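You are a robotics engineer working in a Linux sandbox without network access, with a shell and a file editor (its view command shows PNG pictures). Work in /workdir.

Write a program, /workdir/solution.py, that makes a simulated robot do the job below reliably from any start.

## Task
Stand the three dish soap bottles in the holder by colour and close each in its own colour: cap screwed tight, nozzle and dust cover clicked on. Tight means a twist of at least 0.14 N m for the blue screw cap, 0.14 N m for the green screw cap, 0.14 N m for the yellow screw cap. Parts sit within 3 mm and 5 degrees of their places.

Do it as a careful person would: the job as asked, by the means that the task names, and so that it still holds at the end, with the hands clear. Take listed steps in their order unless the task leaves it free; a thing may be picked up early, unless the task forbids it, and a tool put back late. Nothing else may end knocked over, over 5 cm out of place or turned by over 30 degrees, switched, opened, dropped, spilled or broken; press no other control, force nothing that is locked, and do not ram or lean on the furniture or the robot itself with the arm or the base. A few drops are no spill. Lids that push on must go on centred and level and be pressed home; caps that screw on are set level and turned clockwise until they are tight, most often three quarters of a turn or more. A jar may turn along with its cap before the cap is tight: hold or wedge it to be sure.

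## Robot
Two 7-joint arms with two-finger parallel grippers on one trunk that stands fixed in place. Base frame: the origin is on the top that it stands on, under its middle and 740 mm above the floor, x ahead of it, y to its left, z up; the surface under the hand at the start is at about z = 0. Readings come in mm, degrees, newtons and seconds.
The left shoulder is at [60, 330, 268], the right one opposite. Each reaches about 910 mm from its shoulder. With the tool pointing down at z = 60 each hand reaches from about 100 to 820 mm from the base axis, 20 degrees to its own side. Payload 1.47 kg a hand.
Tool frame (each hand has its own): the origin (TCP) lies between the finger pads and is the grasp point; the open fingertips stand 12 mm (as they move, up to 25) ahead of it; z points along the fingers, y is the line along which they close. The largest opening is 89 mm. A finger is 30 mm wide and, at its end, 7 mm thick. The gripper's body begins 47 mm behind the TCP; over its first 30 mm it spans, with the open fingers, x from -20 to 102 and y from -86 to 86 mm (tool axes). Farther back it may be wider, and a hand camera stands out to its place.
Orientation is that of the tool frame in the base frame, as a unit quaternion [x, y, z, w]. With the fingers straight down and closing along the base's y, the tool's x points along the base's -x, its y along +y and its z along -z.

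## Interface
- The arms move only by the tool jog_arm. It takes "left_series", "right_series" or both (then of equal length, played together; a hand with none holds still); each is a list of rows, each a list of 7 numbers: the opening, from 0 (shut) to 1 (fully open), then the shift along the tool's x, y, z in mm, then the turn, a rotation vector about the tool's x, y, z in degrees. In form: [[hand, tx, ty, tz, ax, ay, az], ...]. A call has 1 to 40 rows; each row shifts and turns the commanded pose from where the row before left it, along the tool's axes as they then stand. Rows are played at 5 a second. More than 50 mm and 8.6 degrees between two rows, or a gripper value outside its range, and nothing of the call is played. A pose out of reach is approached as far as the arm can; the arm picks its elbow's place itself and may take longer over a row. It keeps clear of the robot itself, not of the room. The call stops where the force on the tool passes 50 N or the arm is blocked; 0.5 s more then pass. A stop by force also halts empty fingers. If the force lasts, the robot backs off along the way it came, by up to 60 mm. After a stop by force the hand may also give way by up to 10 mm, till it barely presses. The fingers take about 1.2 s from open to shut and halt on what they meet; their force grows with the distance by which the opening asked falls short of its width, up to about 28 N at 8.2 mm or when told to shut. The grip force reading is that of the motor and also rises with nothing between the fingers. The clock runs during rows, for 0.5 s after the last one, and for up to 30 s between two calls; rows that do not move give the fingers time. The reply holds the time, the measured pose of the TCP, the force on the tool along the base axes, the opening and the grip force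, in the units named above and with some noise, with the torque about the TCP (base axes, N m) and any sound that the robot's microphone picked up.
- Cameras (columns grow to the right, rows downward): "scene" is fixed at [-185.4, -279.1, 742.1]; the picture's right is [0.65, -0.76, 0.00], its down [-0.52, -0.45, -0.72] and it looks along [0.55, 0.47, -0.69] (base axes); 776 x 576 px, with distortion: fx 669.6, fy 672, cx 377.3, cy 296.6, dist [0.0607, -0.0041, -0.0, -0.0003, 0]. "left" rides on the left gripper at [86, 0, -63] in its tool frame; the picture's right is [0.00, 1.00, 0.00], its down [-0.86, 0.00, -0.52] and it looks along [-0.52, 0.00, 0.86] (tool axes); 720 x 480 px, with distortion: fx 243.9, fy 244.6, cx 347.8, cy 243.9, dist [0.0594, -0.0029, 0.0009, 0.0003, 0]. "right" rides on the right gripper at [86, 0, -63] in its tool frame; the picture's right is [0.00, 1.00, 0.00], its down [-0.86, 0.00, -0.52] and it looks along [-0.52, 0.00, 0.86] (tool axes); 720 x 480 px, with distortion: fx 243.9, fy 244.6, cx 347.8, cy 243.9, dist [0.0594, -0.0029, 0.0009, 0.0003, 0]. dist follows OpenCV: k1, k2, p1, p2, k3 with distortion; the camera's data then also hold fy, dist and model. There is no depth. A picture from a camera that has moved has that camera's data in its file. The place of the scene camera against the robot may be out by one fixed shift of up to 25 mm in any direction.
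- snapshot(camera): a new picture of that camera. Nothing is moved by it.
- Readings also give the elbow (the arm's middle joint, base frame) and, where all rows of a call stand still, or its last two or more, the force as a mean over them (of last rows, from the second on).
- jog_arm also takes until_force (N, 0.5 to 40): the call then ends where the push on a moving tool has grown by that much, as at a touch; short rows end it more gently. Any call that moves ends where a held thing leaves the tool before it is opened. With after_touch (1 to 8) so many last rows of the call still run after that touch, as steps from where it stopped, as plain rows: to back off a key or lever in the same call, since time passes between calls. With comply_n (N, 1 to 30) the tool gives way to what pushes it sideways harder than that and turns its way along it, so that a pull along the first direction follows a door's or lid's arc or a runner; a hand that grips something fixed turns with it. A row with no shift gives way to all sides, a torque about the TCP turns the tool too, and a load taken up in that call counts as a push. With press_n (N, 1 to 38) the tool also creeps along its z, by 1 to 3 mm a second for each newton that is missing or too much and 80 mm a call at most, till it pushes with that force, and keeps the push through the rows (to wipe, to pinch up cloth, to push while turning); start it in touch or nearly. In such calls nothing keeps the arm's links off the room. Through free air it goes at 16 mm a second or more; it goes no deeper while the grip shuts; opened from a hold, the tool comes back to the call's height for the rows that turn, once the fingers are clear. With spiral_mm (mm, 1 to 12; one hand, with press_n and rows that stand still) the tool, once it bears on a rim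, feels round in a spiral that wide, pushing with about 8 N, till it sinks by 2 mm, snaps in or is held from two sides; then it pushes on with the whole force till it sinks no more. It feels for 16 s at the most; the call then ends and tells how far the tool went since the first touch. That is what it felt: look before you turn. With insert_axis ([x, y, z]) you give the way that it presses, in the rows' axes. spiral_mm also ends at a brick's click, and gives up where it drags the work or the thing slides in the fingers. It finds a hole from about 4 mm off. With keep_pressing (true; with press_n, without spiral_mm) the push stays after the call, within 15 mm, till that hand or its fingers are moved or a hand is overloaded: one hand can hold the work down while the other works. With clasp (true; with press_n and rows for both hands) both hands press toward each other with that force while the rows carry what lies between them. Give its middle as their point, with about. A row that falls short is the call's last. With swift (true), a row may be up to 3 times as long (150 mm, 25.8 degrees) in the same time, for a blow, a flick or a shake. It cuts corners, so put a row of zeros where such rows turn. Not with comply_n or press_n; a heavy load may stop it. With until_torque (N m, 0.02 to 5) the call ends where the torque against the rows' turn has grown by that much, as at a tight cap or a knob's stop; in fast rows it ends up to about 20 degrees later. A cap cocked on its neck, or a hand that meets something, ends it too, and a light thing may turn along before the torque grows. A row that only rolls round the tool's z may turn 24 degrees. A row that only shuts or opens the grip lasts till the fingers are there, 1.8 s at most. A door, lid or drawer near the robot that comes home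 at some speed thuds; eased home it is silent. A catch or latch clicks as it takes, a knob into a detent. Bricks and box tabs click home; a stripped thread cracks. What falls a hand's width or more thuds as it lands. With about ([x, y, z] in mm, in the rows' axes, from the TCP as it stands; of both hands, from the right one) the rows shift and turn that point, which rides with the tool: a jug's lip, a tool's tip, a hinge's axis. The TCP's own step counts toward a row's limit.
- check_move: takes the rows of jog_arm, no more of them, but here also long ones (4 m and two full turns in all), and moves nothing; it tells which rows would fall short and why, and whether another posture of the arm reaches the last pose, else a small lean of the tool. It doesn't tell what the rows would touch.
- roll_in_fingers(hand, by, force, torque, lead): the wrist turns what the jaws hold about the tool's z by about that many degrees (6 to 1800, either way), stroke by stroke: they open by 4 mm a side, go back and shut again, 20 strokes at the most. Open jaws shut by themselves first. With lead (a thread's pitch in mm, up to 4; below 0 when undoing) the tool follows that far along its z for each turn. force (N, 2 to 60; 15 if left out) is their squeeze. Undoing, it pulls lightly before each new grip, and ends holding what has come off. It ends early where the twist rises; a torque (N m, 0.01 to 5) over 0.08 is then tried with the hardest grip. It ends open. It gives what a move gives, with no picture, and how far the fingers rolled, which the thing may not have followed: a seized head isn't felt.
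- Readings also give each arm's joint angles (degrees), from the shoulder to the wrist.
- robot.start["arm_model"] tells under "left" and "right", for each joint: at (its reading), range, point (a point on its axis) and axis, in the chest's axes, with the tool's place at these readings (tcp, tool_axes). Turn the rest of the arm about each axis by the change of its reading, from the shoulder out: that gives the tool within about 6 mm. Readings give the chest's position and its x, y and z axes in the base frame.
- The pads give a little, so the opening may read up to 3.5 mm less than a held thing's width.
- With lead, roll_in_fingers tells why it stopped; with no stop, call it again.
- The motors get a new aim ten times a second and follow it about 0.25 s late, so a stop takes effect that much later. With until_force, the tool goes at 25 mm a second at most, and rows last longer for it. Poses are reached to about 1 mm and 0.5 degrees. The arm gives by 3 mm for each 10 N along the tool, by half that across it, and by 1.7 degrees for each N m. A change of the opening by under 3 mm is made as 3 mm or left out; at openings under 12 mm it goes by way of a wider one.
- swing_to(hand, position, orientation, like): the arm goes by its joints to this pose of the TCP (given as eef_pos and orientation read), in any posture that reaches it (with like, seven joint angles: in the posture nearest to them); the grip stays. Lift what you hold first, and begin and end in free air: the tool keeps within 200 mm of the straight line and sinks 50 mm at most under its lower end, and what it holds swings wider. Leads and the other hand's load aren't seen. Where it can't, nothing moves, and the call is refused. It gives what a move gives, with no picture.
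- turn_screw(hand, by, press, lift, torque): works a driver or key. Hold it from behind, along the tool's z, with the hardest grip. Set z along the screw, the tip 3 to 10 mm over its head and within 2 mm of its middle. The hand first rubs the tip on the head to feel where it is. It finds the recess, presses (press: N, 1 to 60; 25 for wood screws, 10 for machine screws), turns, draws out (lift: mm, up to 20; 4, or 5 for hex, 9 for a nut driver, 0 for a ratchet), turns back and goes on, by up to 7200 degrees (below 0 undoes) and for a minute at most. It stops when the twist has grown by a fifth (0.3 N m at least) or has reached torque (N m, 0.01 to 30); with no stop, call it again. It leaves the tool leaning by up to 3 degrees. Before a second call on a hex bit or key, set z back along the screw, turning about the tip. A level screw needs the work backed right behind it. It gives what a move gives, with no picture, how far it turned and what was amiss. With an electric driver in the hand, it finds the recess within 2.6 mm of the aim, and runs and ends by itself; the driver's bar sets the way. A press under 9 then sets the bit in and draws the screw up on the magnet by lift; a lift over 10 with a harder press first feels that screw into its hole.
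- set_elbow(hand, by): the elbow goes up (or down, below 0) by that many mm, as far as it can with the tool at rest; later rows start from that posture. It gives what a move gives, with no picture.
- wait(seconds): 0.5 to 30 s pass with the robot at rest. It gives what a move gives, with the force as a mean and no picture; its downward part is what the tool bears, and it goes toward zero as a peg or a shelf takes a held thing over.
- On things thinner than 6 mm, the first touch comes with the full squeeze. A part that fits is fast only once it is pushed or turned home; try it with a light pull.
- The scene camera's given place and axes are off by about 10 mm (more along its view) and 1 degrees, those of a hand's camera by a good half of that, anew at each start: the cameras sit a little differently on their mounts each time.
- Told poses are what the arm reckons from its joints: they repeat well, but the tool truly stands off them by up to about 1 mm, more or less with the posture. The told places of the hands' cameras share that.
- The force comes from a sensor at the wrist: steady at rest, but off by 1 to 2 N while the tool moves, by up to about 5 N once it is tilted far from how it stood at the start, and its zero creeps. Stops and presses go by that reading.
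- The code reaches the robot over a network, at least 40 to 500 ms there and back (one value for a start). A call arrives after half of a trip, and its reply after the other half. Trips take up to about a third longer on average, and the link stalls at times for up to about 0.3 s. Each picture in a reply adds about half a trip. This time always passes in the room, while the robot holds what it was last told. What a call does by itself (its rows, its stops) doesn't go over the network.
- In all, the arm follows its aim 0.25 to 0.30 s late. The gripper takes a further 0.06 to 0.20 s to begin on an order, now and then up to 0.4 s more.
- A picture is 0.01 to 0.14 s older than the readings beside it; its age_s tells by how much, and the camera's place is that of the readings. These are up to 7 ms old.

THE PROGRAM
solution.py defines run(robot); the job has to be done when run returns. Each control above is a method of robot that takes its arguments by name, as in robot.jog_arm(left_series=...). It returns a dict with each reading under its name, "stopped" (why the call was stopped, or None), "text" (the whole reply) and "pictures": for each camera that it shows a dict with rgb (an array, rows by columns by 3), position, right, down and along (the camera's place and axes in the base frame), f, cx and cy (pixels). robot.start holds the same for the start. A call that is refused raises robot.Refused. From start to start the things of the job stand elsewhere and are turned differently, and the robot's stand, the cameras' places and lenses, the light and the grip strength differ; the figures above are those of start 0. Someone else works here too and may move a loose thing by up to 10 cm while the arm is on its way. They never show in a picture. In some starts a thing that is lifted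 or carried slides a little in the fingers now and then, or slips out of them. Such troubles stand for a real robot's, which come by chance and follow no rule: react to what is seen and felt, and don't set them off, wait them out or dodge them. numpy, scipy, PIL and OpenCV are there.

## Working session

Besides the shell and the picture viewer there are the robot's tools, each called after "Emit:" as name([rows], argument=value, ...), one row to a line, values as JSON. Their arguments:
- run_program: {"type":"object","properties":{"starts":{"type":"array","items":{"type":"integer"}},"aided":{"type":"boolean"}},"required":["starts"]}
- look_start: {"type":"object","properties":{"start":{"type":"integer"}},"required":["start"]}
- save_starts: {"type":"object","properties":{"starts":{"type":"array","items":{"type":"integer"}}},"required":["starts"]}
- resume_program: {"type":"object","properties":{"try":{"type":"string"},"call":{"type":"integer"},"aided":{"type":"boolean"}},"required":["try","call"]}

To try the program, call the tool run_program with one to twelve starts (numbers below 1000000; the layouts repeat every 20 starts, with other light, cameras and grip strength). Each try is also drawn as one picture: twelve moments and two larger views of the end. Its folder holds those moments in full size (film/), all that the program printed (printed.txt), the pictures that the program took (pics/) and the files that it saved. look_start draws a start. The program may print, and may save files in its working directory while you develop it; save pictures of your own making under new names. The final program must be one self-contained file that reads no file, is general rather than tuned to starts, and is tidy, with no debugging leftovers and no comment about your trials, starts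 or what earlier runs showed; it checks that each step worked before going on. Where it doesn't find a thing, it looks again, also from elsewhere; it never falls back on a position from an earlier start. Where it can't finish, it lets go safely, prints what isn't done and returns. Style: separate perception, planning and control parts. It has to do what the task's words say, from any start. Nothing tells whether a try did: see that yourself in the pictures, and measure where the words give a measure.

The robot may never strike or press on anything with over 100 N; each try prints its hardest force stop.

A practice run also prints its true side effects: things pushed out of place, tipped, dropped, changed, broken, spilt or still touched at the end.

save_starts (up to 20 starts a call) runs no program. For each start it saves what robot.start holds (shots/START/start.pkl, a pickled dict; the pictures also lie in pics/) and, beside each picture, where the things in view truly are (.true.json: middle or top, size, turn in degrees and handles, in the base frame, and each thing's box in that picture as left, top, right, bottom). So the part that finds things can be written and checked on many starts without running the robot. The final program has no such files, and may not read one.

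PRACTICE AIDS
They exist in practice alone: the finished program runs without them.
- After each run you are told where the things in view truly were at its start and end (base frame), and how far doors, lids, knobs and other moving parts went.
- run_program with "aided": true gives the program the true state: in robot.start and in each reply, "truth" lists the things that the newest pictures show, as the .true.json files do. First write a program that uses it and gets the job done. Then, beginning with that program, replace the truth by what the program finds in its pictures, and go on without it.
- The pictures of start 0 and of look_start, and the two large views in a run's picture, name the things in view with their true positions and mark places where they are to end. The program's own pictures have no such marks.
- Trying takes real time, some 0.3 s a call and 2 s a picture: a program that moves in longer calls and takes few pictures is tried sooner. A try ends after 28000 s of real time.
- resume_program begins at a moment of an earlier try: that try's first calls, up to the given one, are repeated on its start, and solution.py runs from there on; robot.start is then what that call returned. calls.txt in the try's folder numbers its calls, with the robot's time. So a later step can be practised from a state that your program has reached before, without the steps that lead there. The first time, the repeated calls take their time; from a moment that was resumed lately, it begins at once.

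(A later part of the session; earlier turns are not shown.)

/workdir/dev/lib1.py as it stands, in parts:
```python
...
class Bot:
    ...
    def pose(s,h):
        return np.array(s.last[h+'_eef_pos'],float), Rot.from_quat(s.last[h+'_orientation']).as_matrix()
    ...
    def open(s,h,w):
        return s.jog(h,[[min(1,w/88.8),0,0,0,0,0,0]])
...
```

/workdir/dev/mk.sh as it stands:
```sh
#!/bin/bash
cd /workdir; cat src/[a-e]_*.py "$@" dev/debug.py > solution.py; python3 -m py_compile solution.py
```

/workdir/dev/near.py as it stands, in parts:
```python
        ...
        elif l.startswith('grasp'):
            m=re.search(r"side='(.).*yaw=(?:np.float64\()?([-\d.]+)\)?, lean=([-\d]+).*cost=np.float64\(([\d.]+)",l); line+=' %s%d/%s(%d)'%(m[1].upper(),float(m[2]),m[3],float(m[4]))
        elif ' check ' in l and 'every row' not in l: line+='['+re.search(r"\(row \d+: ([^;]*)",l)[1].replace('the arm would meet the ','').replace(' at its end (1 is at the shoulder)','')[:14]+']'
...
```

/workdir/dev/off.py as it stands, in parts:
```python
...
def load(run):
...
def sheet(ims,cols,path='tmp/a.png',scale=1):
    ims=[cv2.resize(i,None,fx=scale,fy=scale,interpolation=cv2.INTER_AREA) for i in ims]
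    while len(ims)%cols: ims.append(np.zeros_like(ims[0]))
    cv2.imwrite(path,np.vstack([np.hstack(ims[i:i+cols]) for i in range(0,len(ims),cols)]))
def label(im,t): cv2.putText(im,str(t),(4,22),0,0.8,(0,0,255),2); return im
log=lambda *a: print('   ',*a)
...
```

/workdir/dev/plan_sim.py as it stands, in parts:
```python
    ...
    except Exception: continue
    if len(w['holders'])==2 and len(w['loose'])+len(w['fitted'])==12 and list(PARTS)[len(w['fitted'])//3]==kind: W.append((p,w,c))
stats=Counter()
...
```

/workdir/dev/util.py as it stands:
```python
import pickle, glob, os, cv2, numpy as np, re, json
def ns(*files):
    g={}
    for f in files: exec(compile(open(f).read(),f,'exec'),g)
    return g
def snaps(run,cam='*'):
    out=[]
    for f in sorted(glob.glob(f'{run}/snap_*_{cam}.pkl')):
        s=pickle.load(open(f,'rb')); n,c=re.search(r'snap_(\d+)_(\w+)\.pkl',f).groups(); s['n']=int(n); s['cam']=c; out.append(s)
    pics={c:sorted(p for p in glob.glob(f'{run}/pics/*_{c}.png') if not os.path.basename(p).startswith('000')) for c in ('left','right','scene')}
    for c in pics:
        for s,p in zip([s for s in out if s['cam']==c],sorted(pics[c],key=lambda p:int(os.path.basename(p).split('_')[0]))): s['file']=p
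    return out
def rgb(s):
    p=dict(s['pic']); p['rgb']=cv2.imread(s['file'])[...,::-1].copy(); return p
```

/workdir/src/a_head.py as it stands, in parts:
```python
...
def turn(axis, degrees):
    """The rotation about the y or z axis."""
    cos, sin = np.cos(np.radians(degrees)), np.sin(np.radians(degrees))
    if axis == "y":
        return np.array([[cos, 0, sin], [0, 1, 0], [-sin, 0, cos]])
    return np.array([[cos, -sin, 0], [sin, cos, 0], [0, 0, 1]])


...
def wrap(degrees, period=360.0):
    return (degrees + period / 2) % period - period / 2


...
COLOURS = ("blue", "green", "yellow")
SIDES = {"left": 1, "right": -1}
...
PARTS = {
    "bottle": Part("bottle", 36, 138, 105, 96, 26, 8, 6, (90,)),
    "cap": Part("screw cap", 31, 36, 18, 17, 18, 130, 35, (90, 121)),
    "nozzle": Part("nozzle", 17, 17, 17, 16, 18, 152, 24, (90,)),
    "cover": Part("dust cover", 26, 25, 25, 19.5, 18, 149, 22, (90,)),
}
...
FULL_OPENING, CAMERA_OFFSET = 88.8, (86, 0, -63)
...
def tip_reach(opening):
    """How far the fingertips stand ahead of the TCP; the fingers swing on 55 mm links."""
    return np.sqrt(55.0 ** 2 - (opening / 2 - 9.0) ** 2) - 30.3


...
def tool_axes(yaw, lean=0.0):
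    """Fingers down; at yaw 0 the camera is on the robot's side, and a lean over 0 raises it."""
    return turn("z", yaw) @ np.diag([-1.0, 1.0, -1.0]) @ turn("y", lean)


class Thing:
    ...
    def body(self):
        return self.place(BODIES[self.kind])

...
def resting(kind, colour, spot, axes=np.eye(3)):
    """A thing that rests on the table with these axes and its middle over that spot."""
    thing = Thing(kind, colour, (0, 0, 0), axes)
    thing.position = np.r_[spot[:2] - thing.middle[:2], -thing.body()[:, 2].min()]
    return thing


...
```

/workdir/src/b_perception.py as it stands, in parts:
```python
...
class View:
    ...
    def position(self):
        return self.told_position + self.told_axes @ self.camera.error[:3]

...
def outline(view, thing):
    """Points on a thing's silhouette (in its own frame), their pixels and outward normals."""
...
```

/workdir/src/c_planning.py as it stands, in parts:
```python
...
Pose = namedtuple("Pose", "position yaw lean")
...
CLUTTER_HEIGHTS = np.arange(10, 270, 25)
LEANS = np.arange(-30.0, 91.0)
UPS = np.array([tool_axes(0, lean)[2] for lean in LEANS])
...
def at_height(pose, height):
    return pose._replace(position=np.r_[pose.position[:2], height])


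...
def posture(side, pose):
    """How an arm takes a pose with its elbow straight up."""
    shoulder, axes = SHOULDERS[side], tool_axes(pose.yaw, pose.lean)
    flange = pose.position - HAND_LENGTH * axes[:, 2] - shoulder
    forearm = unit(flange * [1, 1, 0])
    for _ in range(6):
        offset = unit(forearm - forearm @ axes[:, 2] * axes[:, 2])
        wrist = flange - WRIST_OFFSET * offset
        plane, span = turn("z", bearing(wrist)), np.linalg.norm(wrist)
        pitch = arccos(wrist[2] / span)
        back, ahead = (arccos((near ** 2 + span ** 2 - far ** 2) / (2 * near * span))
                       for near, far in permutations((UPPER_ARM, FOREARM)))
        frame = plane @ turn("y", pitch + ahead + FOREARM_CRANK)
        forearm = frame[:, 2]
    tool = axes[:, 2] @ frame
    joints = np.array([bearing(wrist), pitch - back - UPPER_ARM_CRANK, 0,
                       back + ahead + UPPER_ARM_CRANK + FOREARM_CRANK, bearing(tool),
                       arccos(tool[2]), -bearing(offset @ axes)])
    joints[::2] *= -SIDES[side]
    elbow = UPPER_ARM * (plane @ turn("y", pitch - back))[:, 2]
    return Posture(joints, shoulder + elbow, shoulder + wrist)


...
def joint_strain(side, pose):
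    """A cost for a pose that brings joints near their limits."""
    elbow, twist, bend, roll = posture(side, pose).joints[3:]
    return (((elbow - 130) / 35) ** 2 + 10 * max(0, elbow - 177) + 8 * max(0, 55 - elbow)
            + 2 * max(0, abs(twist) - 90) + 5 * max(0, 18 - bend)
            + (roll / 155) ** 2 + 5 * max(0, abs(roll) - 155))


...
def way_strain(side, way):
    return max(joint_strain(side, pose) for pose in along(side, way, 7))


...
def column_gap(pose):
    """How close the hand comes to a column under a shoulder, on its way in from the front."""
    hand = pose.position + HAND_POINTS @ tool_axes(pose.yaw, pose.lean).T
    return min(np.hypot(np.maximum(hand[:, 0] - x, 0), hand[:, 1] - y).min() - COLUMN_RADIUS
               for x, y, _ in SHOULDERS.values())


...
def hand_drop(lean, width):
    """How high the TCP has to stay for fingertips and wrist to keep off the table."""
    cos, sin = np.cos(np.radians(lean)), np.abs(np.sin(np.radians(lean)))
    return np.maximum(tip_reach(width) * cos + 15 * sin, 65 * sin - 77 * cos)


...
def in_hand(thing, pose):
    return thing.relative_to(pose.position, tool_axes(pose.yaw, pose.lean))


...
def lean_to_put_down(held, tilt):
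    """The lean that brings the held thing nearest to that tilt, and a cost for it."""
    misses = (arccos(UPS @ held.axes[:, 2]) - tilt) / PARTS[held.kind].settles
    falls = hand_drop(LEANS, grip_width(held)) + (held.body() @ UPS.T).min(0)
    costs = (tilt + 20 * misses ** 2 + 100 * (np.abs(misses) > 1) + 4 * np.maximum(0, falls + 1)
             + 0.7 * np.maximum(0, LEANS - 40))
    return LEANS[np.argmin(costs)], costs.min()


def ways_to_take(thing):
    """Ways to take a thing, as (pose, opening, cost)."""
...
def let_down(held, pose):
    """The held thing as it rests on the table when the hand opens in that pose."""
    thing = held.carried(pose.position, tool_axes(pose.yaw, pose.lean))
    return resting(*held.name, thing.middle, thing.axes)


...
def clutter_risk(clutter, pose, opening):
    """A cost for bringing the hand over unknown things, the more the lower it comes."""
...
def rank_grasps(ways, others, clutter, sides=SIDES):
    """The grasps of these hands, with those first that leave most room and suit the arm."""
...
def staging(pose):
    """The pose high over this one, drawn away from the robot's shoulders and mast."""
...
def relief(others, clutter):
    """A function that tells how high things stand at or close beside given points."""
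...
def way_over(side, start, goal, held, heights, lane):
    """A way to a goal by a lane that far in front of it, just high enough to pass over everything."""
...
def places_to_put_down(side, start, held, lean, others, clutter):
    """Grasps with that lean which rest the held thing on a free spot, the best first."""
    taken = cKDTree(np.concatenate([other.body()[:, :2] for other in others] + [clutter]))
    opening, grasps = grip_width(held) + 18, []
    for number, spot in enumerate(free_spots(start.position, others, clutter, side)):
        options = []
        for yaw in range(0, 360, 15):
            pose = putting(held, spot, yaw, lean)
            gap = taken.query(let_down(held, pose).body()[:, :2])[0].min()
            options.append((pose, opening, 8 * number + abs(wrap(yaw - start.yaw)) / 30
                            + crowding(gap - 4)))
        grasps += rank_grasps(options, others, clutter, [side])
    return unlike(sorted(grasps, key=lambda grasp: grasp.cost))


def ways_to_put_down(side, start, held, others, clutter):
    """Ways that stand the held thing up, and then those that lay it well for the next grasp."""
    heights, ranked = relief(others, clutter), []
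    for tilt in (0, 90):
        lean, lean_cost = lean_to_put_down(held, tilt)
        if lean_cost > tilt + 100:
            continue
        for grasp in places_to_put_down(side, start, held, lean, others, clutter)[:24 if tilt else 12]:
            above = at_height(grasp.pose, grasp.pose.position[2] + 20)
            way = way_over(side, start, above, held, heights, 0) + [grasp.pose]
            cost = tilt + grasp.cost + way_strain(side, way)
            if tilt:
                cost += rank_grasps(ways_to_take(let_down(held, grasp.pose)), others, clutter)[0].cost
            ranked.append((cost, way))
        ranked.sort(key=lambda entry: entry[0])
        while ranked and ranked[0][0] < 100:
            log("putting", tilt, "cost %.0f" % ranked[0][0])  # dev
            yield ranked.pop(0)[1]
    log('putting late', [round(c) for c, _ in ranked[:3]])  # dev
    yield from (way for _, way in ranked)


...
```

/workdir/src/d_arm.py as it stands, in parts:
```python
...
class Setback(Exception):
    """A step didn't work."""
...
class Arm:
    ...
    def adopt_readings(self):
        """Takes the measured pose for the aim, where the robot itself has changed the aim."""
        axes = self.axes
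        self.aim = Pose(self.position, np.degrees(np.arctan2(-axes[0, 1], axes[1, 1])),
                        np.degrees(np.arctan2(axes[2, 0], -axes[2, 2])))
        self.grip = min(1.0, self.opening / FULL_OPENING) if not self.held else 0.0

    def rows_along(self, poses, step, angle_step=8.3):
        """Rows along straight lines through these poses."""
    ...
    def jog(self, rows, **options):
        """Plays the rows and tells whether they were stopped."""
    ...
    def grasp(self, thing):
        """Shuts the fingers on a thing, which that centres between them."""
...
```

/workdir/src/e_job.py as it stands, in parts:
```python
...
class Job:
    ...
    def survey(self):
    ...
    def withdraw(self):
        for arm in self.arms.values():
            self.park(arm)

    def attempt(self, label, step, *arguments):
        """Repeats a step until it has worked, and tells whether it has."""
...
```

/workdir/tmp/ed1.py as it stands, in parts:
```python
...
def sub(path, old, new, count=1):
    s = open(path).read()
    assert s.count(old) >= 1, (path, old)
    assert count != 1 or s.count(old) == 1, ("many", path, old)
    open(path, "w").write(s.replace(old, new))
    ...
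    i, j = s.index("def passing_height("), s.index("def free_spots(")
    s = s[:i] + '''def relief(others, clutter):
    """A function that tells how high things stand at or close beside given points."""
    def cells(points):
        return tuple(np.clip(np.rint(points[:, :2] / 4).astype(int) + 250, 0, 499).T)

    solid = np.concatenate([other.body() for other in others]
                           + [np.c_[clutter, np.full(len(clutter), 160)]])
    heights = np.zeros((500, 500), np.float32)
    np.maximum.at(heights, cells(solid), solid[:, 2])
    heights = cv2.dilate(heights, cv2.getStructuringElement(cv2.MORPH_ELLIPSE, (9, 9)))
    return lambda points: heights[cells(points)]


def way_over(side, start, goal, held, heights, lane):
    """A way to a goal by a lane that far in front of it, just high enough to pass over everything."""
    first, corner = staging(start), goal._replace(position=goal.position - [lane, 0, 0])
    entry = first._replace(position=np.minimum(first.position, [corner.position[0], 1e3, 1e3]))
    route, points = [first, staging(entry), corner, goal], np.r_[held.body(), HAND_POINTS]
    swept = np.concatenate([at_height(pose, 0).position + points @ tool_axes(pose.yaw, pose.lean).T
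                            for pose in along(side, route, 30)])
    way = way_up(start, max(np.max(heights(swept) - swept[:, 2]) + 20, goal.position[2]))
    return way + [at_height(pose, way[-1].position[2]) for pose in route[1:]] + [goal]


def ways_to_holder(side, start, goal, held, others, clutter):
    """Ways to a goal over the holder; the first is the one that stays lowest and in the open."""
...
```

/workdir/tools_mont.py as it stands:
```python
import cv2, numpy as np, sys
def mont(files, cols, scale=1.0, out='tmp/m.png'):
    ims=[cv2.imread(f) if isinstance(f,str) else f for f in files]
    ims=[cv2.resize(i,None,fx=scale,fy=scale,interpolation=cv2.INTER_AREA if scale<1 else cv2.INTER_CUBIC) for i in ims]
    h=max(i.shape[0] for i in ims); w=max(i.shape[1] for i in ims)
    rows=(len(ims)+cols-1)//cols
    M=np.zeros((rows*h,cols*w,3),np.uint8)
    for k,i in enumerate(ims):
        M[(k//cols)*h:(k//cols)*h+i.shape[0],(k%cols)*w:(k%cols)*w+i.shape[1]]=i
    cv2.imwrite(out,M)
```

```bash
cd /workdir; sed -i "s/and list(PARTS)\[len/and (list(PARTS)+[0])[len/" dev/plan_sim.py; (python3 dev/plan_sim.py bottle 25 1 > tmp/ps1.txt 2>&1 &  python3 dev/plan_sim.py bottle 25 2 > tmp/ps2.txt 2>&1; wait); cat tmp/ps1.txt tmp/ps2.txt | cut -c1-230
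```

```text
ok2 start10 [ 358. -176.] tilt90 dir-98: pick r l0 gap38 c62 put [ 360. -180.] l0 t90 [127, 134, 140]; pick r l-15 gap14 c29 put [ 410. -180.] l74 t1 cost 56; 22s
LOOP start16 [389. 172.] tilt90 dir-68: pick l l-30 gap6 c126 put [360. 210.] l-30 t90 [174, 176, 178]; pick l l0 gap20 c38 put [360. 270.] l0 t90 [130, 137, 139]; pick l l-15 gap25 c27 put [350. 260.] l-15 t90 [120, 141, 142]; pi
ok1 start6 [450. 313.] tilt90 dir-108: pick l l0 gap40 c98 put [270.  50.] l89 t1 [114, 117, 125]; 18s
ok4 start5 [211. 101.] tilt90 dir9: move-nozzle move-cover pick r l0 gap43 c93 put [220. 100.] l0 t90 [113, 123, 126]; pick l l-30 gap13 c18 put [220.  80.] l59 t1 cost 44; 19s
ok1 start12 [443. 326.] tilt90 dir33: pick l l0 gap84 c69 put [250. -80.] l89 t1 cost 78; 5s
ok2 start16 [280. 271.] tilt90 dir-129: move-cap pick l l-30 gap8 c29 put [180. -30.] l59 t1 cost 31; 6s
ok1 start12 [454. 274.] tilt90 dir-152: pick l l0 gap55 c51 put [440. 280.] l89 t1 cost 83; 6s
ok1 start7 [232.  73.] tilt90 dir-134: pick l l-15 gap14 c29 put [ 210. -120.] l74 t1 cost 41; 6s
ok2 start6 [366. 268.] tilt90 dir79: move-cap pick l l-15 gap67 c41 put [290. -20.] l74 t1 cost 63; 6s
NOGRASP start12 [411.  90.] tilt90 dir-104: pick l l-15 gap-16 c485 1s
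ok1 start15 [353. 251.] tilt90 dir-42: pick l l0 gap21 c41 put [200. -80.] l89 t1 cost 81; 5s
ok1 start15 [ 461. -144.] tilt90 dir151: pick r l0 gap34 c90 put [ 440. -180.] l89 t1 [102, 124, 136]; 17s
ok1 start12 [192. -43.] tilt90 dir15: pick r l0 gap7 c52 put [160.  90.] l89 t1 cost 85; 6s
ok2 start6 [242.  -0.] tilt90 dir-37: pick l l0 gap36 c37 put [250. -10.] l0 t90 [110, 111, 112]; pick l l-30 gap20 c16 put [180. -20.] l59 t1 cost 12; 22s
ok1 start6 [384. 308.] tilt90 dir-51: pick l l0 gap21 c88 put [290. -20.] l89 t1 [110, 159, 175]; 20s
ok2 start6 [373. 283.] tilt90 dir-106: move-cap pick l l0 gap11 c70 put [290. -20.] l89 t1 [119, 128, 134]; 19s
ok1 start15 [ 474. -192.] tilt90 dir98: pick r l0 gap61 c72 put [ 450. -190.] l89 t1 [108, 118, 127]; 18s
ok1 start6 [359. 351.] tilt90 dir14: pick l l-15 gap49 c64 put [280. -10.] l74 t1 cost 60; 6s
ok3 start12 [415. 106.] tilt90 dir-112: move-cap pick l l60 gap2 c229 put [420. 270.] l59 t91 [182, 210, 220]; pick l l-15 gap22 c33 put [250. -80.] l74 t1 cost 44; 19s
ok1 start12 [473. 263.] tilt90 dir-122: pick l l-30 gap9 c76 put [440. 280.] l59 t1 cost 11; 5s
ok1 start12 [448. 250.] tilt90 dir83: pick l l-30 gap52 c22 put [440. 280.] l59 t1 cost 14; 4s
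ok1 start16 [303. 268.] tilt90 dir-172: pick r l-15 gap12 c65 put [160. 110.] l74 t1 cost 48; 5s
ok1 start16 [ 296. -194.] tilt90 dir114: pick r l-15 gap12 c31 put [ 350. -190.] l74 t1 cost 87; 5s
ok2 start6 [363. 287.] tilt90 dir130: move-cap pick l l0 gap63 c39 put [290. -20.] l89 t1 [118, 120, 123]; 17s
ok2 start10 [377. 233.] tilt90 dir-172: pick l l-30 gap2 c222 put [160. 110.] l-30 t90 [205, 232, 262]; pick r l0 gap9 c46 put [230. 160.] l89 t1 cost 61; 11s
Counter({'ok1': 14, 'ok2': 7, 'LOOP': 1, 'ok4': 1, 'NOGRASP': 1, 'ok3': 1})
ok2 start10 [ 380. -156.] tilt90 dir13: pick r l0 gap18 c62 put [ 390. -150.] l0 t90 [141, 141, 142]; pick l l-15 gap9 c37 put [ 210. -100.] l74 t1 cost 37; 21s
ok1 start14 [ 427. -232.] tilt90 dir-144: pick r l0 gap10 c108 put [250. -90.] l89 t1 [161, 165, 171]; 16s
ok2 start4 [ 392. -151.] tilt90 dir-135: pick l l0 gap15 c54 put [ 270. -140.] l0 t90 [122, 136, 137]; pick l l-15 gap21 c28 put [ 200. -130.] l74 t1 cost 17; 21s
NOGRASP start10 [408. 156.] tilt90 dir-91: pick l l-15 gap-10 c459 1s
ok4 start16 [375. 285.] tilt90 dir-57: pick l l0 gap81 c66 put [360. 280.] l0 t90 [124, 124, 130]; pick l l-15 gap20 c29 put [360. 270.] l-15 t90 [121, 122, 133]; pick l l-15 gap25 c27 put [350. 260.] l-15 t90 [120, 121, 142]; pic
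ok2 start14 [ 451. -241.] tilt90 dir158: pick r l0 gap38 c49 put [ 250. -150.] l0 t90 [138, 140, 146]; pick r l-15 gap22 c27 put [250.  50.] l74 t1 cost 74; 22s
ok1 start12 [453. 263.] tilt90 dir-82: pick l l0 gap6 c95 put [250. -80.] l89 t1 cost 83; 6s
ok1 start10 [405. 305.] tilt90 dir31: pick l l0 gap89 c69 put [240. -50.] l89 t1 [111, 127, 140]; 19s
ok1 start4 [ 426. -152.] tilt90 dir-173: pick l l-15 gap15 c36 put [ 270. -130.] l74 t1 cost 33; 5s
ok1 start12 [404. 288.] tilt90 dir-63: pick l l0 gap24 c46 put [250. -80.] l89 t1 cost 69; 5s
ok1 start6 [388. 290.] tilt90 dir-72: pick l l0 gap7 c91 put [170. -40.] l89 t1 [105, 112, 128]; 20s
ok1 start15 [404. 206.] tilt90 dir-51: pick l l0 gap21 c92 put [260. -60.] l89 t1 cost 97; 7s
NOGRASP start3 [352. 172.] tilt90 dir-10: pick l l-15 gap-6 c435 1s
ok3 start15 [339. 242.] tilt90 dir144: move-cover pick l l0 gap38 c92 put [330. 250.] l0 t90 [114, 135, 135]; pick l l-30 gap15 c18 put [180.  40.] l59 t1 cost 40; 21s
ok2 start5 [207.  -7.] tilt90 dir137: pick r l45 gap5 c120 put [230. -10.] l44 t91 [158, 213, 227]; pick r l-15 gap11 c38 put [160. 100.] l74 t1 cost 68; 16s
ok1 start3 [377. 223.] tilt90 dir177: pick r l-15 gap28 c31 put [160. 110.] l74 t1 cost 75; 6s
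ok2 start12 [440. 303.] tilt90 dir170: pick l l0 gap85 c92 put [430. 300.] l0 t90 [117, 120, 120]; pick l l-30 gap17 c22 put [430. 280.] l59 t1 cost 4; 19s
ok1 start12 [452. 324.] tilt90 dir157: pick l l0 gap62 c63 put [440. 300.] l89 t1 [115, 118, 120]; 17s
ok2 start15 [214. 162.] tilt90 dir6: move-cap pick l l-30 gap10 c24 put [370. 270.] l59 t1 cost 48; 6s
ok1 start6 [405. 287.] tilt90 dir-102: pick l l0 gap5 c104 put [270.  50.] l89 t1 [125, 125, 130]; 18s
LOOP start16 [372. 309.] tilt90 dir141: pick l l0 gap78 c92 put [340. 290.] l0 t90 [136, 136, 137]; pick l l-15 gap26 c28 put [340. 280.] l-15 t90 [120, 121, 137]; pick l l-15 gap17 c28 put [340. 270.] l-15 t90 [125, 127, 133]; pi
ok1 start15 [ 420. -223.] tilt90 dir36: pick r l-15 gap43 c33 put [ 430. -210.] l74 t1 cost 53; 3s
ok1 start5 [341. 210.] tilt90 dir8: pick l l60 gap3 c297 put [180. 120.] l-30 t0 cost 72; 2s
ok2 start12 [386. 272.] tilt90 dir102: move-cover pick l l-30 gap40 c23 put [380. 290.] l59 t1 cost 11; 3s
ok1 start12 [482. 269.] tilt90 dir-1: pick l l0 gap67 c78 put [250. -80.] l89 t1 cost 67; 3s
Counter({'ok1': 13, 'ok2': 7, 'NOGRASP': 2, 'ok4': 1, 'ok3': 1, 'LOOP': 1})
```

```bash
cd /workdir; cat > tmp/t5.py <<'E'
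import sys; sys.path.insert(0,'/workdir/dev')
from off import *
outline.__globals__['log']=lambda *a: None
p=sorted(glob.glob('/workdir/runs/023_start16/job_*.pkl'))
for f in p:
    d=pickle.load(open(f,'rb'))
    if len(d['loose'])==12: break
w={k:{n:Thing(*t) for n,t in d[k].items()} for k in ('holders','loose','fitted')}; clutter=d['clutter']
name=('bottle','green'); others=[w['holders']['left']]+[t for n,t in w['loose'].items() if n!=name]
for o in others: print(o.name,o.position.round())
th=resting(*name,np.array([340,290]),turn('z',141)@turn('y',90)@turn('z',90))
for g in rank_grasps(ways_to_take(th),others,clutter)[:5]: print(g)
for lean in (-30,-15,0):
  ways=[x for x in ways_to_take(th) if x[0].lean==lean and abs(wrap(x[0].yaw-141-180))<5]
  g=rank_grasps(ways,others,clutter)[0]; held=in_hand(th,g.pose); l,c=lean_to_put_down(held,0); print('pick',g,l,c)
  heights=relief(others,clutter)
  for q in places_to_put_down(g.side,g.pose,held,l,others,clutter)[:5]:
    way=way_over(g.side,g.pose,at_height(q.pose,q.pose.position[2]+20),held,heights,0)+[q.pose]
    print('  ',q.pose.position.round(),q.pose.yaw,'gap %.0f cost %.0f clut %.0f col %.0f js %.0f %.0f way %.0f'%(q.clearance,q.cost,clutter_risk(clutter,q.pose,q.opening),column_gap(q.pose),joint_strain(g.side,q.pose),joint_strain(g.side,staging(q.pose)),way_strain(g.side,way)),posture(g.side,q.pose).joints.round())
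E
python3 tmp/t5.py | sed 's/np.float64//g; s/array//g' | cut -c1-200
```

```text
('holder', 'wood') [340.   1.   0.]
('cap', 'green') [238. -97.   0.]
('cover', 'green') [155.  29.  -0.]
('nozzle', 'yellow') [237.   4.  -0.]
('cap', 'yellow') [265. 196.   0.]
('cap', 'blue') [222. 289.   0.]
('cover', 'yellow') [101.  76.   0.]
('cover', 'blue') [227. 114.   0.]
('nozzle', 'blue') [ 169. -113.   -0.]
('bottle', 'blue') [ 255. -236.    0.]
('nozzle', 'green') [195. 159.   0.]
('bottle', 'yellow') [410. 312.   0.]
Grasp(side='left', pose=Pose(position=([329.58, 298.43,  27.44]), yaw=(321.0), lean=-15), opening=80, clearance=(9.283359757620076), cost=(149.49779844387825))
Grasp(side='left', pose=Pose(position=([327.84, 299.84,  28.93]), yaw=(321.0), lean=-30), opening=80, clearance=(18.561557185963785), cost=(191.89622806145468))
Grasp(side='left', pose=Pose(position=([327.84, 299.84,  28.93]), yaw=(141.0), lean=30), opening=80, clearance=(9.970486612627461), cost=(255.34313416972702))
Grasp(side='left', pose=Pose(position=([326.35, 301.05,  28.66]), yaw=(141.0), lean=45), opening=80, clearance=(18.880938648627996), cost=(339.22525754009075))
Grasp(side='left', pose=Pose(position=([325.2 , 301.98,  26.63]), yaw=(141.0), lean=60), opening=80, clearance=(7.31402803038749), cost=(381.7797531398985))
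pick Grasp(side='left', pose=Pose(position=([327.84, 299.84,  28.93]), yaw=(321.0), lean=-30), opening=80, clearance=(18.561557185963785), cost=(191.89622806145468)) 59.0 13.855555555555444
   [320. 207.  85.] 195 gap 45 cost 22 clut 0 col 70 js 9 1 way 65 [ 59. -17.  -0. 176. -92.  56. 155.]
   [265.  69.  85.] 60 gap 25 cost 25 clut 3 col 172 js 1 1 way 65 [  19.    5.   -0.  152.   67.   66. -155.]
   [292. 272.  85.] 225 gap 45 cost 26 clut 3 col 70 js 19 1 way 65 [ 61. -12.  -0. 171. -64.  67. 158.]
   [325. 201.  85.] 240 gap 42 cost 26 clut 0 col 157 js 15 1 way 65 [ 60.   8.  -0. 147. -51.  73. 158.]
   [252.  52.  85.] 225 gap 32 cost 27 clut 0 col 63 js 7 1 way 65 [ 83.  19.  -0. 131. -43.  80. 156.]
pick Grasp(side='left', pose=Pose(position=([329.58, 298.43,  27.44]), yaw=(321.0), lean=-15), opening=80, clearance=(9.283359757620076), cost=(149.49779844387825)) 74.0 24.35555555555544
   [253.  53.  83.] 225 gap 29 cost 52 clut 0 col 48 js 31 1 way 31 [ 87.  30.  -0. 124. -46.  92. 161.]
   [328. 201.  83.] 255 gap 17 cost 57 clut 0 col 174 js 46 1 way 46 [ 60.  27.  -0. 130. -43.  91. 164.]
   [300. 271.  83.] 270 gap 22 cost 66 clut 0 col 130 js 63 1 way 63 [ 51.  23.  -0. 136. -37.  90. 167.]
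   [188. -35.  83.] 330 gap 22 cost 74 clut 2 col 183 js 35 4 way 76 [  54.   52.   -0.   83.   26.  115. -162.]
   [332. 201.  83.] 285 gap 17 cost 77 clut 11 col 190 js 55 2 way 55 [ 48.  37.  -0. 112. -27. 102. 166.]
pick Grasp(side='left', pose=Pose(position=([331.45, 296.92,  27.28]), yaw=(321.0), lean=0), opening=80, clearance=(-3.1485534444570433), cost=(425.5945017436148)) 89.0 34.85555555555544
   [254.  54.  80.] 225 gap 8 cost 81 clut 0 col 47 js 47 1 way 47 [ 89.  43.  -0. 116. -47. 104. 164.]
   [292. 275.  80.] 210 gap 10 cost 108 clut 11 col 44 js 81 2 way 126 [  82.   25.   -0.  165.  -68.   85. -171.]
   [321. 208.  80.] 195 gap 9 cost 114 clut 4 col 70 js 84 2 way 126 [  82.   25.   -0.  163.  -83.   88. -171.]
   [265. 132.  80.] 240 gap 9 cost 138 clut 0 col 102 js 67 1 way 67 [ 80.  40.  -0. 122. -41. 103. 168.]
   [251.  62.  80.] 165 gap 8 cost 154 clut 14 col 68 js 102 4 way 122 [ 103.   26.   -0.  160.  -92.   89. -174.]
```

```bash
cd /workdir; python3 -c "
import pickle
s=pickle.load(open('shots/0/start.pkl','rb'))
for k in ('left','right'): print(s['arm_model'][k]['range'] if isinstance(s['arm_model'][k],dict) and 'range' in s['arm_model'][k] else s['arm_model'][k])
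" | cut -c1-900; grep -h "check" runs/02*/log.txt | grep -v "every row" | cut -c1-260 | sort | uniq | head -12
```

```text
[[-175.0, 175.0], [-116.0, 118.0], [-175.0, 175.0], [-3.0, 181.0], [-175.0, 175.0], [-95.0, 178.0], [-175.0, 175.0]]
[[-175.0, 175.0], [-116.0, 118.0], [-175.0, 175.0], [-3.0, 181.0], [-175.0, 175.0], [-95.0, 178.0], [-175.0, 175.0]]
112 check l ["left hand would fall short: row 7, 8, 9, 10 (row 7: the arm would meet the robot's body; short by 4.0 mm and 10.0 degrees; no clear posture reaches the last pose from here; it does with the tool turned by [5.0, 11.0, 9.0] degrees about the base a
114 check r ["right hand would fall short: row 10, 11 (row 10: the arm would meet the robot's body; short by 9.0 mm and 0.0 degrees; no clear posture reaches the last pose from here; it does with the tool turned by [-5.0, -11.0, -9.0] degrees about the base ax
139 check r ['right hand would fall short: row 4, 5, 6, 7, 8, 9, 10, 11 (row 4: the arm would meet the other arm; short by 4.0 mm and 13.0 degrees; another posture of the arm reaches the last pose)']
140 check r ['right hand would fall short: row 4, 5, 6, 7, 8, 9, 10, 11 (row 4: the arm would meet the other arm; short by 3.0 mm and 7.0 degrees; another posture of the arm reaches the last pose)']
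160 check l ["left hand would fall short: row 29, 30, 31, 32, 33, 34, 35, 36, 37 (row 29: the arm would meet the robot's body; short by 0.0 mm and 4.0 degrees; no clear posture reaches the last pose from here; it does with the tool turned by [-6.0, 4.0, -13.0]
212 check l ["left hand would fall short: row 14, 31 (row 14: the arm would meet the robot's body; short by 23.0 mm and 0.0 degrees; another posture of the arm reaches the last pose)"]
213 check l ["left hand would fall short: row 14, 28, 29, 30, 31, 32, 33, 34, 35, 36 (row 14: the arm would meet the robot's body; short by 23.0 mm and 0.0 degrees; no clear posture reaches the last pose from here; it does with the tool turned by [-2.0, -12.0,
214 check l ["left hand would fall short: row 14 (row 14: the arm would meet the robot's body; short by 11.0 mm and 0.0 degrees; another posture of the arm reaches the last pose)"]
215 check l ["left hand would fall short: row 14, 27, 28, 29, 30, 31, 32, 33, 34, 35 (row 14: the arm would meet the robot's body; short by 23.0 mm and 0.0 degrees; no clear posture reaches the last pose from here; it does with the tool turned by [13.0, 8.0, 2
216 check l ["left hand would fall short: row 14, 34 (row 14: the arm would meet the robot's body; short by 22.0 mm and 0.0 degrees; no clear posture reaches the last pose from here; it does with the tool turned by [5.0, 5.0, 13.0] degrees about the base axes)
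217 check l ["left hand would fall short: row 14, 30 (row 14: the arm would meet the robot's body; short by 23.0 mm and 0.0 degrees; another posture of the arm reaches the last pose)"]
218 check l ["left hand would fall short: row 13 (row 13: the arm would meet the robot's body; short by 24.0 mm and 0.0 degrees; another posture of the arm reaches the last pose)"]
```

```bash
cd /workdir; cat > tmp/ed3.py <<'E'
import sys; sys.path.insert(0,'tmp')
from ed1 import *
sub(C,"LEANS = np.arange(-30.0, 91.0)","LEANS = np.arange(-60.0, 91.0)")
sub(C,'''    """How high the TCP has to stay for fingertips and wrist to keep off the table."""
    cos, sin = np.cos(np.radians(lean)), np.abs(np.sin(np.radians(lean)))
    return np.maximum(tip_reach(width) * cos + 15 * sin, 65 * sin - 77 * cos)
''','''    """How high the TCP has to stay for fingertips, wrist and camera to keep off the table."""
    cos, sin = np.cos(np.radians(lean)), np.sin(np.radians(lean))
    return np.max([tip_reach(width) * cos + 15 * np.abs(sin), 65 * sin - 77 * cos,
                   -124 * sin - 47 * cos], 0)
''')
sub(C,"+ 4 * np.maximum(0, falls + 1)\n             + 0.7 * np.maximum(0, LEANS - 40))","+ 4 * np.maximum(0, falls + 1)\n             + 0.7 * np.maximum(0, np.abs(LEANS) - 40))")
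sub(C,"5 * max(0, abs(roll) - 155))","7 * max(0, abs(roll) - 160))")
sub(C,"ranked[0][0] < 100","ranked[0][0] < 160")
sub(C,"cost = tilt + grasp.cost + way_strain(side, way)","cost = grasp.cost + way_strain(side, way)")
sub(C,'''            if tilt:
                cost += rank_grasps(ways_to_take(let_down(held, grasp.pose)), others, clutter)[0].cost
''','''            if tilt:
                next_ways = ways_to_take(let_down(held, grasp.pose))
                cost += 130 + rank_grasps(next_ways, others, clutter)[0].cost
''')
sub(C,"8 * number + abs","4 * number + abs")
sub(C,"for _ in range(6):\n        spot","for _ in range(8):\n        spot")
E
python3 tmp/ed3.py; (python3 dev/plan_sim.py bottle 25 1 > tmp/ps1.txt 2>&1 &  python3 dev/plan_sim.py bottle 25 2 > tmp/ps2.txt 2>&1; wait); cat tmp/ps1.txt tmp/ps2.txt | cut -c1-200 | sed 's/tilt90 //'
```

```text
ok1 start10 [ 358. -176.] dir-98: pick r l0 gap38 c62 put [260. -60.] l89 t1 cost 101; 5s
ok2 start16 [389. 172.] dir-68: pick l l-30 gap6 c126 put [360. 270.] l-30 t90 [198, 210, 210]; pick l l45 gap21 c12 put [350. 260.] l-44 t1 cost 8; 12s
ok1 start6 [450. 313.] dir-108: pick l l0 gap40 c98 put [270.  50.] l89 t1 cost 72; 5s
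ok4 start5 [211. 101.] dir9: move-nozzle move-cover pick r l0 gap43 c93 put [220. 100.] l0 t90 cost 153; pick l l-30 gap13 c18 put [160.  80.] l59 t1 cost 17; 14s
ok1 start12 [443. 326.] dir33: pick l l0 gap84 c69 put [250. -80.] l89 t1 cost 27; 4s
ok2 start16 [280. 271.] dir-129: move-cap pick l l45 gap12 c17 put [160. 110.] l-44 t1 cost 12; 4s
ok1 start12 [454. 274.] dir-152: pick l l30 gap59 c20 put [430. 270.] l-59 t1 cost 4; 3s
ok1 start7 [232.  73.] dir-134: pick l l-15 gap14 c29 put [ 210. -120.] l74 t1 cost 29; 3s
ok2 start6 [366. 268.] dir79: move-cap pick l l-15 gap67 c41 put [ 380. -140.] l74 t1 cost 43; 5s
NOGRASP start12 [411.  90.] dir-104: pick l l-15 gap-16 c485 1s
ok1 start15 [353. 251.] dir-42: pick l l0 gap21 c41 put [260. -60.] l89 t1 cost 23; 6s
ok1 start15 [ 461. -144.] dir151: pick r l45 gap8 c42 put [ 420. -170.] l-44 t1 cost 10; 4s
ok1 start12 [192. -43.] dir15: pick l l30 gap5 c37 put [250. -80.] l-59 t1 cost 7; 4s
ok1 start6 [242.  -0.] dir-37: pick r l30 gap21 c16 put [210. -70.] l-59 t1 cost 18; 5s
ok1 start6 [384. 308.] dir-51: pick l l0 gap21 c88 put [290. -20.] l89 t1 cost 64; 6s
ok2 start6 [373. 283.] dir-106: move-cap pick l l0 gap11 c70 put [160. -50.] l89 t1 cost 71; 5s
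ok1 start15 [ 474. -192.] dir98: pick r l0 gap61 c72 put [ 450. -190.] l89 t1 cost 108; 5s
ok1 start6 [359. 351.] dir14: pick l l-15 gap49 c64 put [270.  50.] l74 t1 cost 21; 6s
ok3 start12 [415. 106.] dir-112: move-cap pick l l60 gap2 c228 put [420. 270.] l59 t91 [173, 204, 213]; pick l l30 gap36 c24 put [410. 250.] l-59 t1 cost 10; 17s
ok1 start12 [473. 263.] dir-122: pick l l30 gap32 c67 put [440. 280.] l-59 t1 cost 9; 5s
ok1 start12 [448. 250.] dir83: pick l l-30 gap52 c22 put [440. 280.] l59 t1 cost 14; 5s
ok1 start16 [303. 268.] dir-172: pick l l0 gap13 c43 put [260. -40.] l89 t1 cost 100; 4s
ok1 start16 [ 296. -194.] dir114: pick r l-15 gap12 c31 put [160. 100.] l74 t1 cost 32; 4s
ok2 start6 [363. 287.] dir130: move-cap pick l l0 gap63 c39 put [290. -20.] l89 t1 cost 64; 6s
ok2 start10 [377. 233.] dir-172: pick l l-30 gap2 c222 put [190. -90.] l-30 t90 [199, 224, 233]; pick l l30 gap8 c29 put [210. -90.] l-59 t1 cost 5; 14s
Counter({'ok1': 16, 'ok2': 6, 'ok4': 1, 'NOGRASP': 1, 'ok3': 1})
ok1 start10 [ 380. -156.] dir13: pick r l0 gap18 c62 put [260. 150.] l89 t1 cost 35; 6s
ok1 start14 [ 427. -232.] dir-144: pick r l0 gap10 c65 put [250.  50.] l89 t1 cost 120; 5s
ok1 start4 [ 392. -151.] dir-135: pick l l0 gap15 c54 put [260.  80.] l89 t1 cost 102; 5s
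NOGRASP start10 [408. 156.] dir-91: pick l l-15 gap-10 c459 1s
ok1 start16 [375. 285.] dir-57: pick l l0 gap81 c66 put [ 260. -160.] l89 t1 cost 30; 4s
ok1 start14 [ 451. -241.] dir158: pick l l45 gap15 c20 put [ 270. -180.] l-44 t1 cost 9; 3s
ok1 start12 [453. 263.] dir-82: pick l l0 gap6 c95 put [440. 280.] l89 t1 cost 35; 4s
ok1 start10 [405. 305.] dir31: pick l l0 gap89 c69 put [190. -90.] l89 t1 cost 45; 4s
ok1 start4 [ 426. -152.] dir-173: pick l l45 gap11 c20 put [ 270. -130.] l-44 t1 cost 7; 2s
ok1 start12 [404. 288.] dir-63: pick l l0 gap24 c46 put [250. -80.] l89 t1 cost 34; 4s
ok1 start6 [388. 290.] dir-72: pick l l0 gap7 c91 put [170. -40.] l89 t1 cost 53; 4s
ok1 start15 [404. 206.] dir-51: pick l l0 gap21 c92 put [260. -60.] l89 t1 cost 28; 4s
NOGRASP start3 [352. 172.] dir-10: pick l l-15 gap-6 c435 1s
ok2 start15 [339. 242.] dir144: move-cover pick l l0 gap13 c61 put [260. -60.] l89 t1 cost 67; 5s
ok2 start5 [207.  -7.] dir137: pick r l45 gap5 c120 put [230. -10.] l44 t91 [198, 211, 219]; pick r l-15 gap11 c38 put [160. 100.] l74 t1 cost 11; 11s
ok1 start3 [377. 223.] dir177: pick r l30 gap28 c26 put [170. -90.] l-59 t1 cost 17; 3s
ok2 start12 [440. 303.] dir170: pick l l0 gap85 c92 put [430. 300.] l0 t90 cost 144; pick l l45 gap29 c11 put [420. 290.] l-44 t1 cost 4; 11s
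ok1 start12 [452. 324.] dir157: pick l l0 gap62 c39 put [250. -80.] l89 t1 cost 39; 4s
ok2 start15 [214. 162.] dir6: move-cap pick l l-30 gap10 c24 put [310. 280.] l59 t1 cost 18; 4s
ok1 start6 [405. 287.] dir-102: pick l l30 gap3 c98 put [370. 300.] l-59 t1 cost 9; 4s
ok1 start16 [372. 309.] dir141: pick l l0 gap78 c92 put [ 260. -160.] l89 t1 cost 37; 5s
ok1 start15 [ 420. -223.] dir36: pick r l-15 gap43 c33 put [ 430. -210.] l74 t1 cost 13; 4s
ok1 start5 [341. 210.] dir8: pick l l45 gap4 c218 put [180. 120.] l-44 t1 cost 55; 4s
ok2 start12 [386. 272.] dir102: move-cover pick l l-30 gap40 c23 put [380. 290.] l59 t1 cost 7; 4s
ok1 start12 [482. 269.] dir-1: pick l l0 gap67 c78 put [250. -80.] l89 t1 cost 21; 4s
Counter({'ok1': 18, 'ok2': 5, 'NOGRASP': 2})
```

```bash
cd /workdir; cat > tmp/t6.py <<'E'
import sys; sys.path.insert(0,'/workdir/dev')
from off import *
ims=[]
for r in ('024_start4','024_start10','024_start15','024_start16','023_start7','023_start14'):
    f=sorted(glob.glob(f'/workdir/runs/{r}/job_*.pkl'))[1]; d=pickle.load(open(f,'rb'))
    im=np.full((420,560,3),255,np.uint8); P=lambda p:(int(280-p[1]/2),int(370-p[0]/2))
    for p in d['clutter']: cv2.circle(im,P(p),2,(90,90,90),-1)
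    for t in list(d['loose'].values())+[d['holders']['left']]:
        for p in Thing(*t).body()[::3]: cv2.circle(im,P(p),1,(0,0,200),-1)
    ims.append(label(im,r))
sheet(ims,3)
E
python3 tmp/t6.py
```

```text
(no output)
```

View /workdir/tmp/a.png

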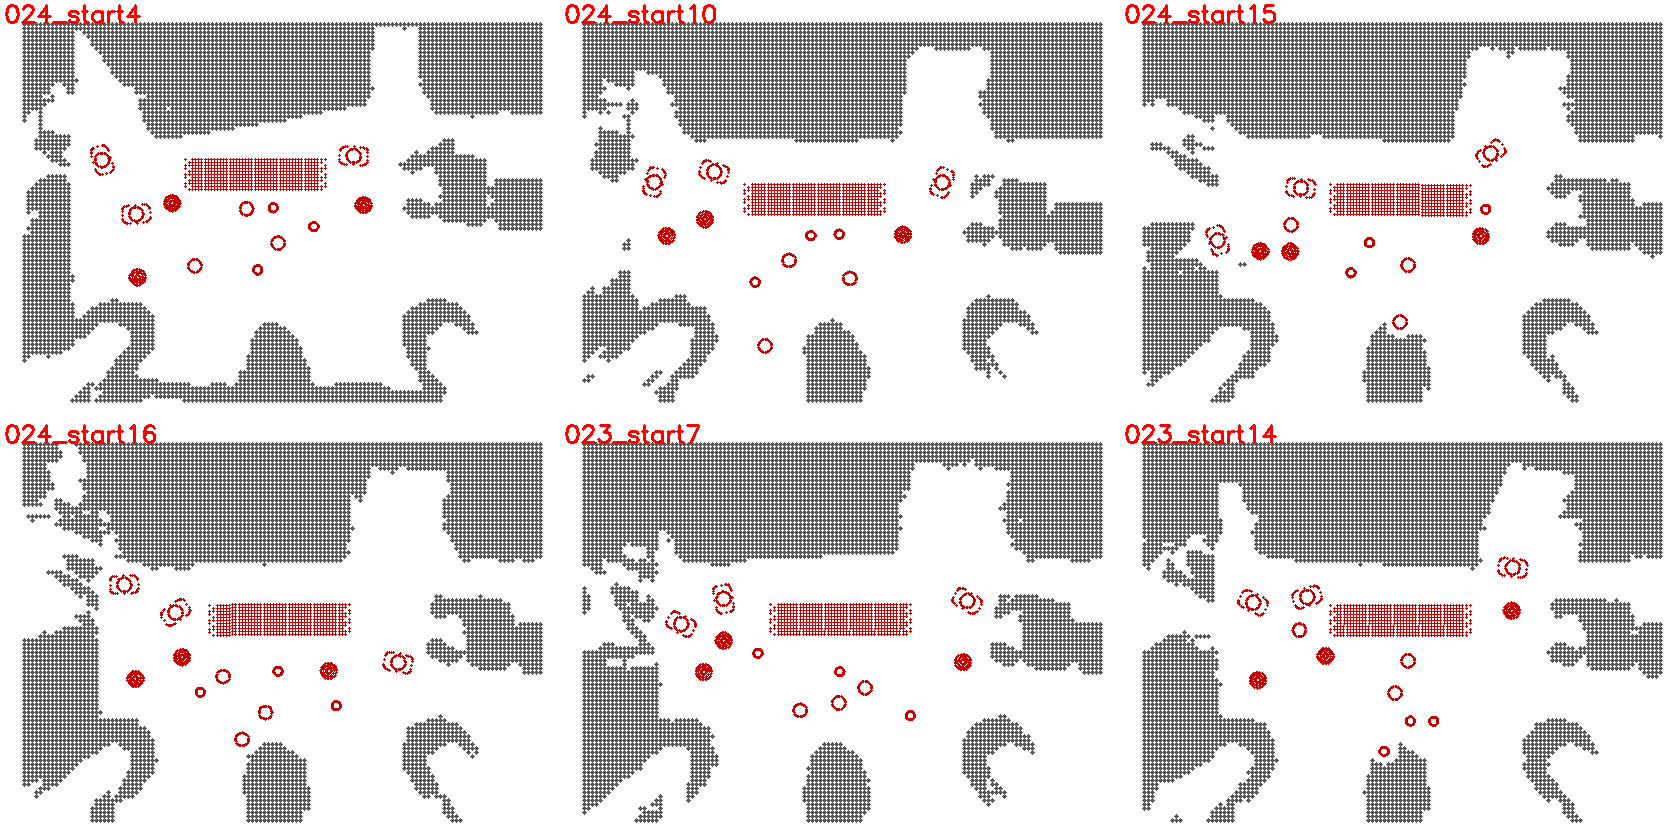

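```bash
cd /workdir; cat > tmp/ed4.py <<'E'
import sys; sys.path.insert(0,'tmp')
from ed1 import *
s=open(C).read(); i,j=s.index("def relief("),s.index("def way_over(")
s=s[:i]+'''def relief(others, clutter):
    """A function that tells how high things stand close to given points.

    Unknown things are taken to be the taller the broader they are.
    """
    def cells(points):
        return tuple(np.clip(np.rint(points[:, :2] / 4).astype(int) + 250, 0, 499).T)

    known, unknown = np.zeros((500, 500), np.float32), np.zeros((500, 500), np.uint8)
    solid = np.concatenate([other.body() for other in others])
    np.maximum.at(known, cells(solid), solid[:, 2])
    unknown[cells(clutter)] = 1
    margin = cv2.getStructuringElement(cv2.MORPH_ELLIPSE, (9, 9))
    depths = cv2.distanceTransform(cv2.dilate(unknown, margin), cv2.DIST_L2, 3)
    heights = np.maximum(cv2.dilate(known, margin), (depths > 0) * np.minimum(105 + 5 * depths, 280))
    return lambda points: heights[cells(points)]


'''+s[j:]
open(C,"w").write(s)
E
python3 tmp/ed4.py; cat > dev/bdrop_job.py <<'E'


# fault injection: let each bottle fall out of the fingers a few times, anywhere on the carry
_rng = None; _dropped = Counter(); DROPS = 2
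_bring = Job.bring
def _bring2(self, arm):
    global _rng
    if _rng is None: _rng = np.random.default_rng(int(abs(arm.camera.error[:3] @ [1e3, 1e4, 1e5])))
    name = arm.held.name
    def follow(*poses):
        del arm.follow
        log("way", [(p.position.round().tolist(), round(p.yaw)) for p in poses])
        if _dropped[name] >= DROPS: return arm.follow(*poses)
        _dropped[name] += 1
        rows = arm.rows_along(poses, arm.pace); k = int(_rng.integers(2, len(rows) - 1))
        n = len(rows); rows = rows[:k + 2]
        for r in rows[k:]: r[0] = (arm.opening + 7) / FULL_OPENING
        arm.jog(rows); log("DROPPED", name, "row", k, "of", n, arm.position)
        arm.adopt_readings(); arm.held = None; arm.grip = rows[-1][0]
        raise Setback("dropped")
    arm.follow = follow
    return _bring(self, arm)
Job.bring = _bring2
def run(robot):
    job = Job(robot); job.survey()
    for c in COLOURS: job.attempt(c + " bottle", job.install, ("bottle", c))
    job.withdraw()
E
dev/mk.sh dev/bdrop_job.py; cat > tmp/t7.py <<'E'
import sys; sys.path.insert(0,'/workdir/dev')
from off import *
seen=set()
for f in sorted(glob.glob('/workdir/runs/02[2-4]*/job_*.pkl')):
    d=pickle.load(open(f,'rb')); r=f.split('/')[3][4:]
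    if len(d['loose'])!=12 or r in seen: continue
    seen.add(r); w={k:{n:Thing(*t) for n,t in d[k].items()} for k in ('holders','loose','fitted')}; clutter=d['clutter']; holder=w['holders']['left']; out=[]
    for name in product(('bottle','cap'),COLOURS):
        th=w['loose'].pop(name); others=[holder]+list(w['loose'].values())+list(w['fitted'].values())
        g=rank_grasps([x for x in ways_to_take(th) if x[0].lean==0],others,clutter)[0]; held=in_hand(th,g.pose); yaw=holder.yaw+90*SIDES[g.side]
        place=Thing(*name,holder.place((0,d['pockets'][name[1]],PARTS[name[0]].seat)),turn('z',holder.yaw+90))
        goal=Pose(np.r_[place.position[:2],{'bottle':40,'cap':146}[name[0]]+22]-tool_axes(yaw)@held.position,yaw,0); t0=time.time()
        ways=ways_to_holder(g.side,g.pose,goal,held,others,clutter)
        out.append('%s%s %s'%(name[0][0],g.side[0],'/'.join('%d%s'%(x[1].position[2]-held.position[2],'L' if x[3].position[0]<goal.position[0]-1 else 'd') for x in ways)))
        w['fitted'][name]=place
    print(r,out,'%.1f'%(time.time()-t0))
E
python3 tmp/t7.py
```

```text
start10 ['br 62L/62d', 'bl 62L/166d', 'bl 62L/166d', 'cl 168L/168d', 'cl 168L/168d', 'cl 168L/186d'] 0.1
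start14 ['br 62L/62d', 'bl 62L/166d', 'bl 62L/166d', 'cl 168L/168d', 'cr 168L/168d', 'cr 168L/186d'] 0.0
start15 ['br 62L/62d', 'bl 62L/166d', 'bl 62L/166d', 'cl 168L/168d', 'cl 168L/168d', 'cr 168L/186d'] 0.0
start16 ['br 62L/62d', 'bl 62L/166d', 'bl 62L/166d', 'cl 168L/168d', 'cl 168L/168d', 'cl 168L/186d'] 0.1
start4 ['br 62L/62d', 'bl 62L/166d', 'bl 62L/166d', 'cl 168L/168d', 'cr 168L/168d', 'cl 168L/186d'] 0.0
start5 ['br 62L/62d', 'bl 158L/166d', 'bl 62L/166d', 'cr 168L/168d', 'cr 168L/168d', 'cr 168L/186d'] 0.1
start7 ['br 62L/62d', 'bl 62L/166d', 'bl 62L/166d', 'cl 168L/168d', 'cr 168L/168d', 'cl 168L/186d'] 0.1
```

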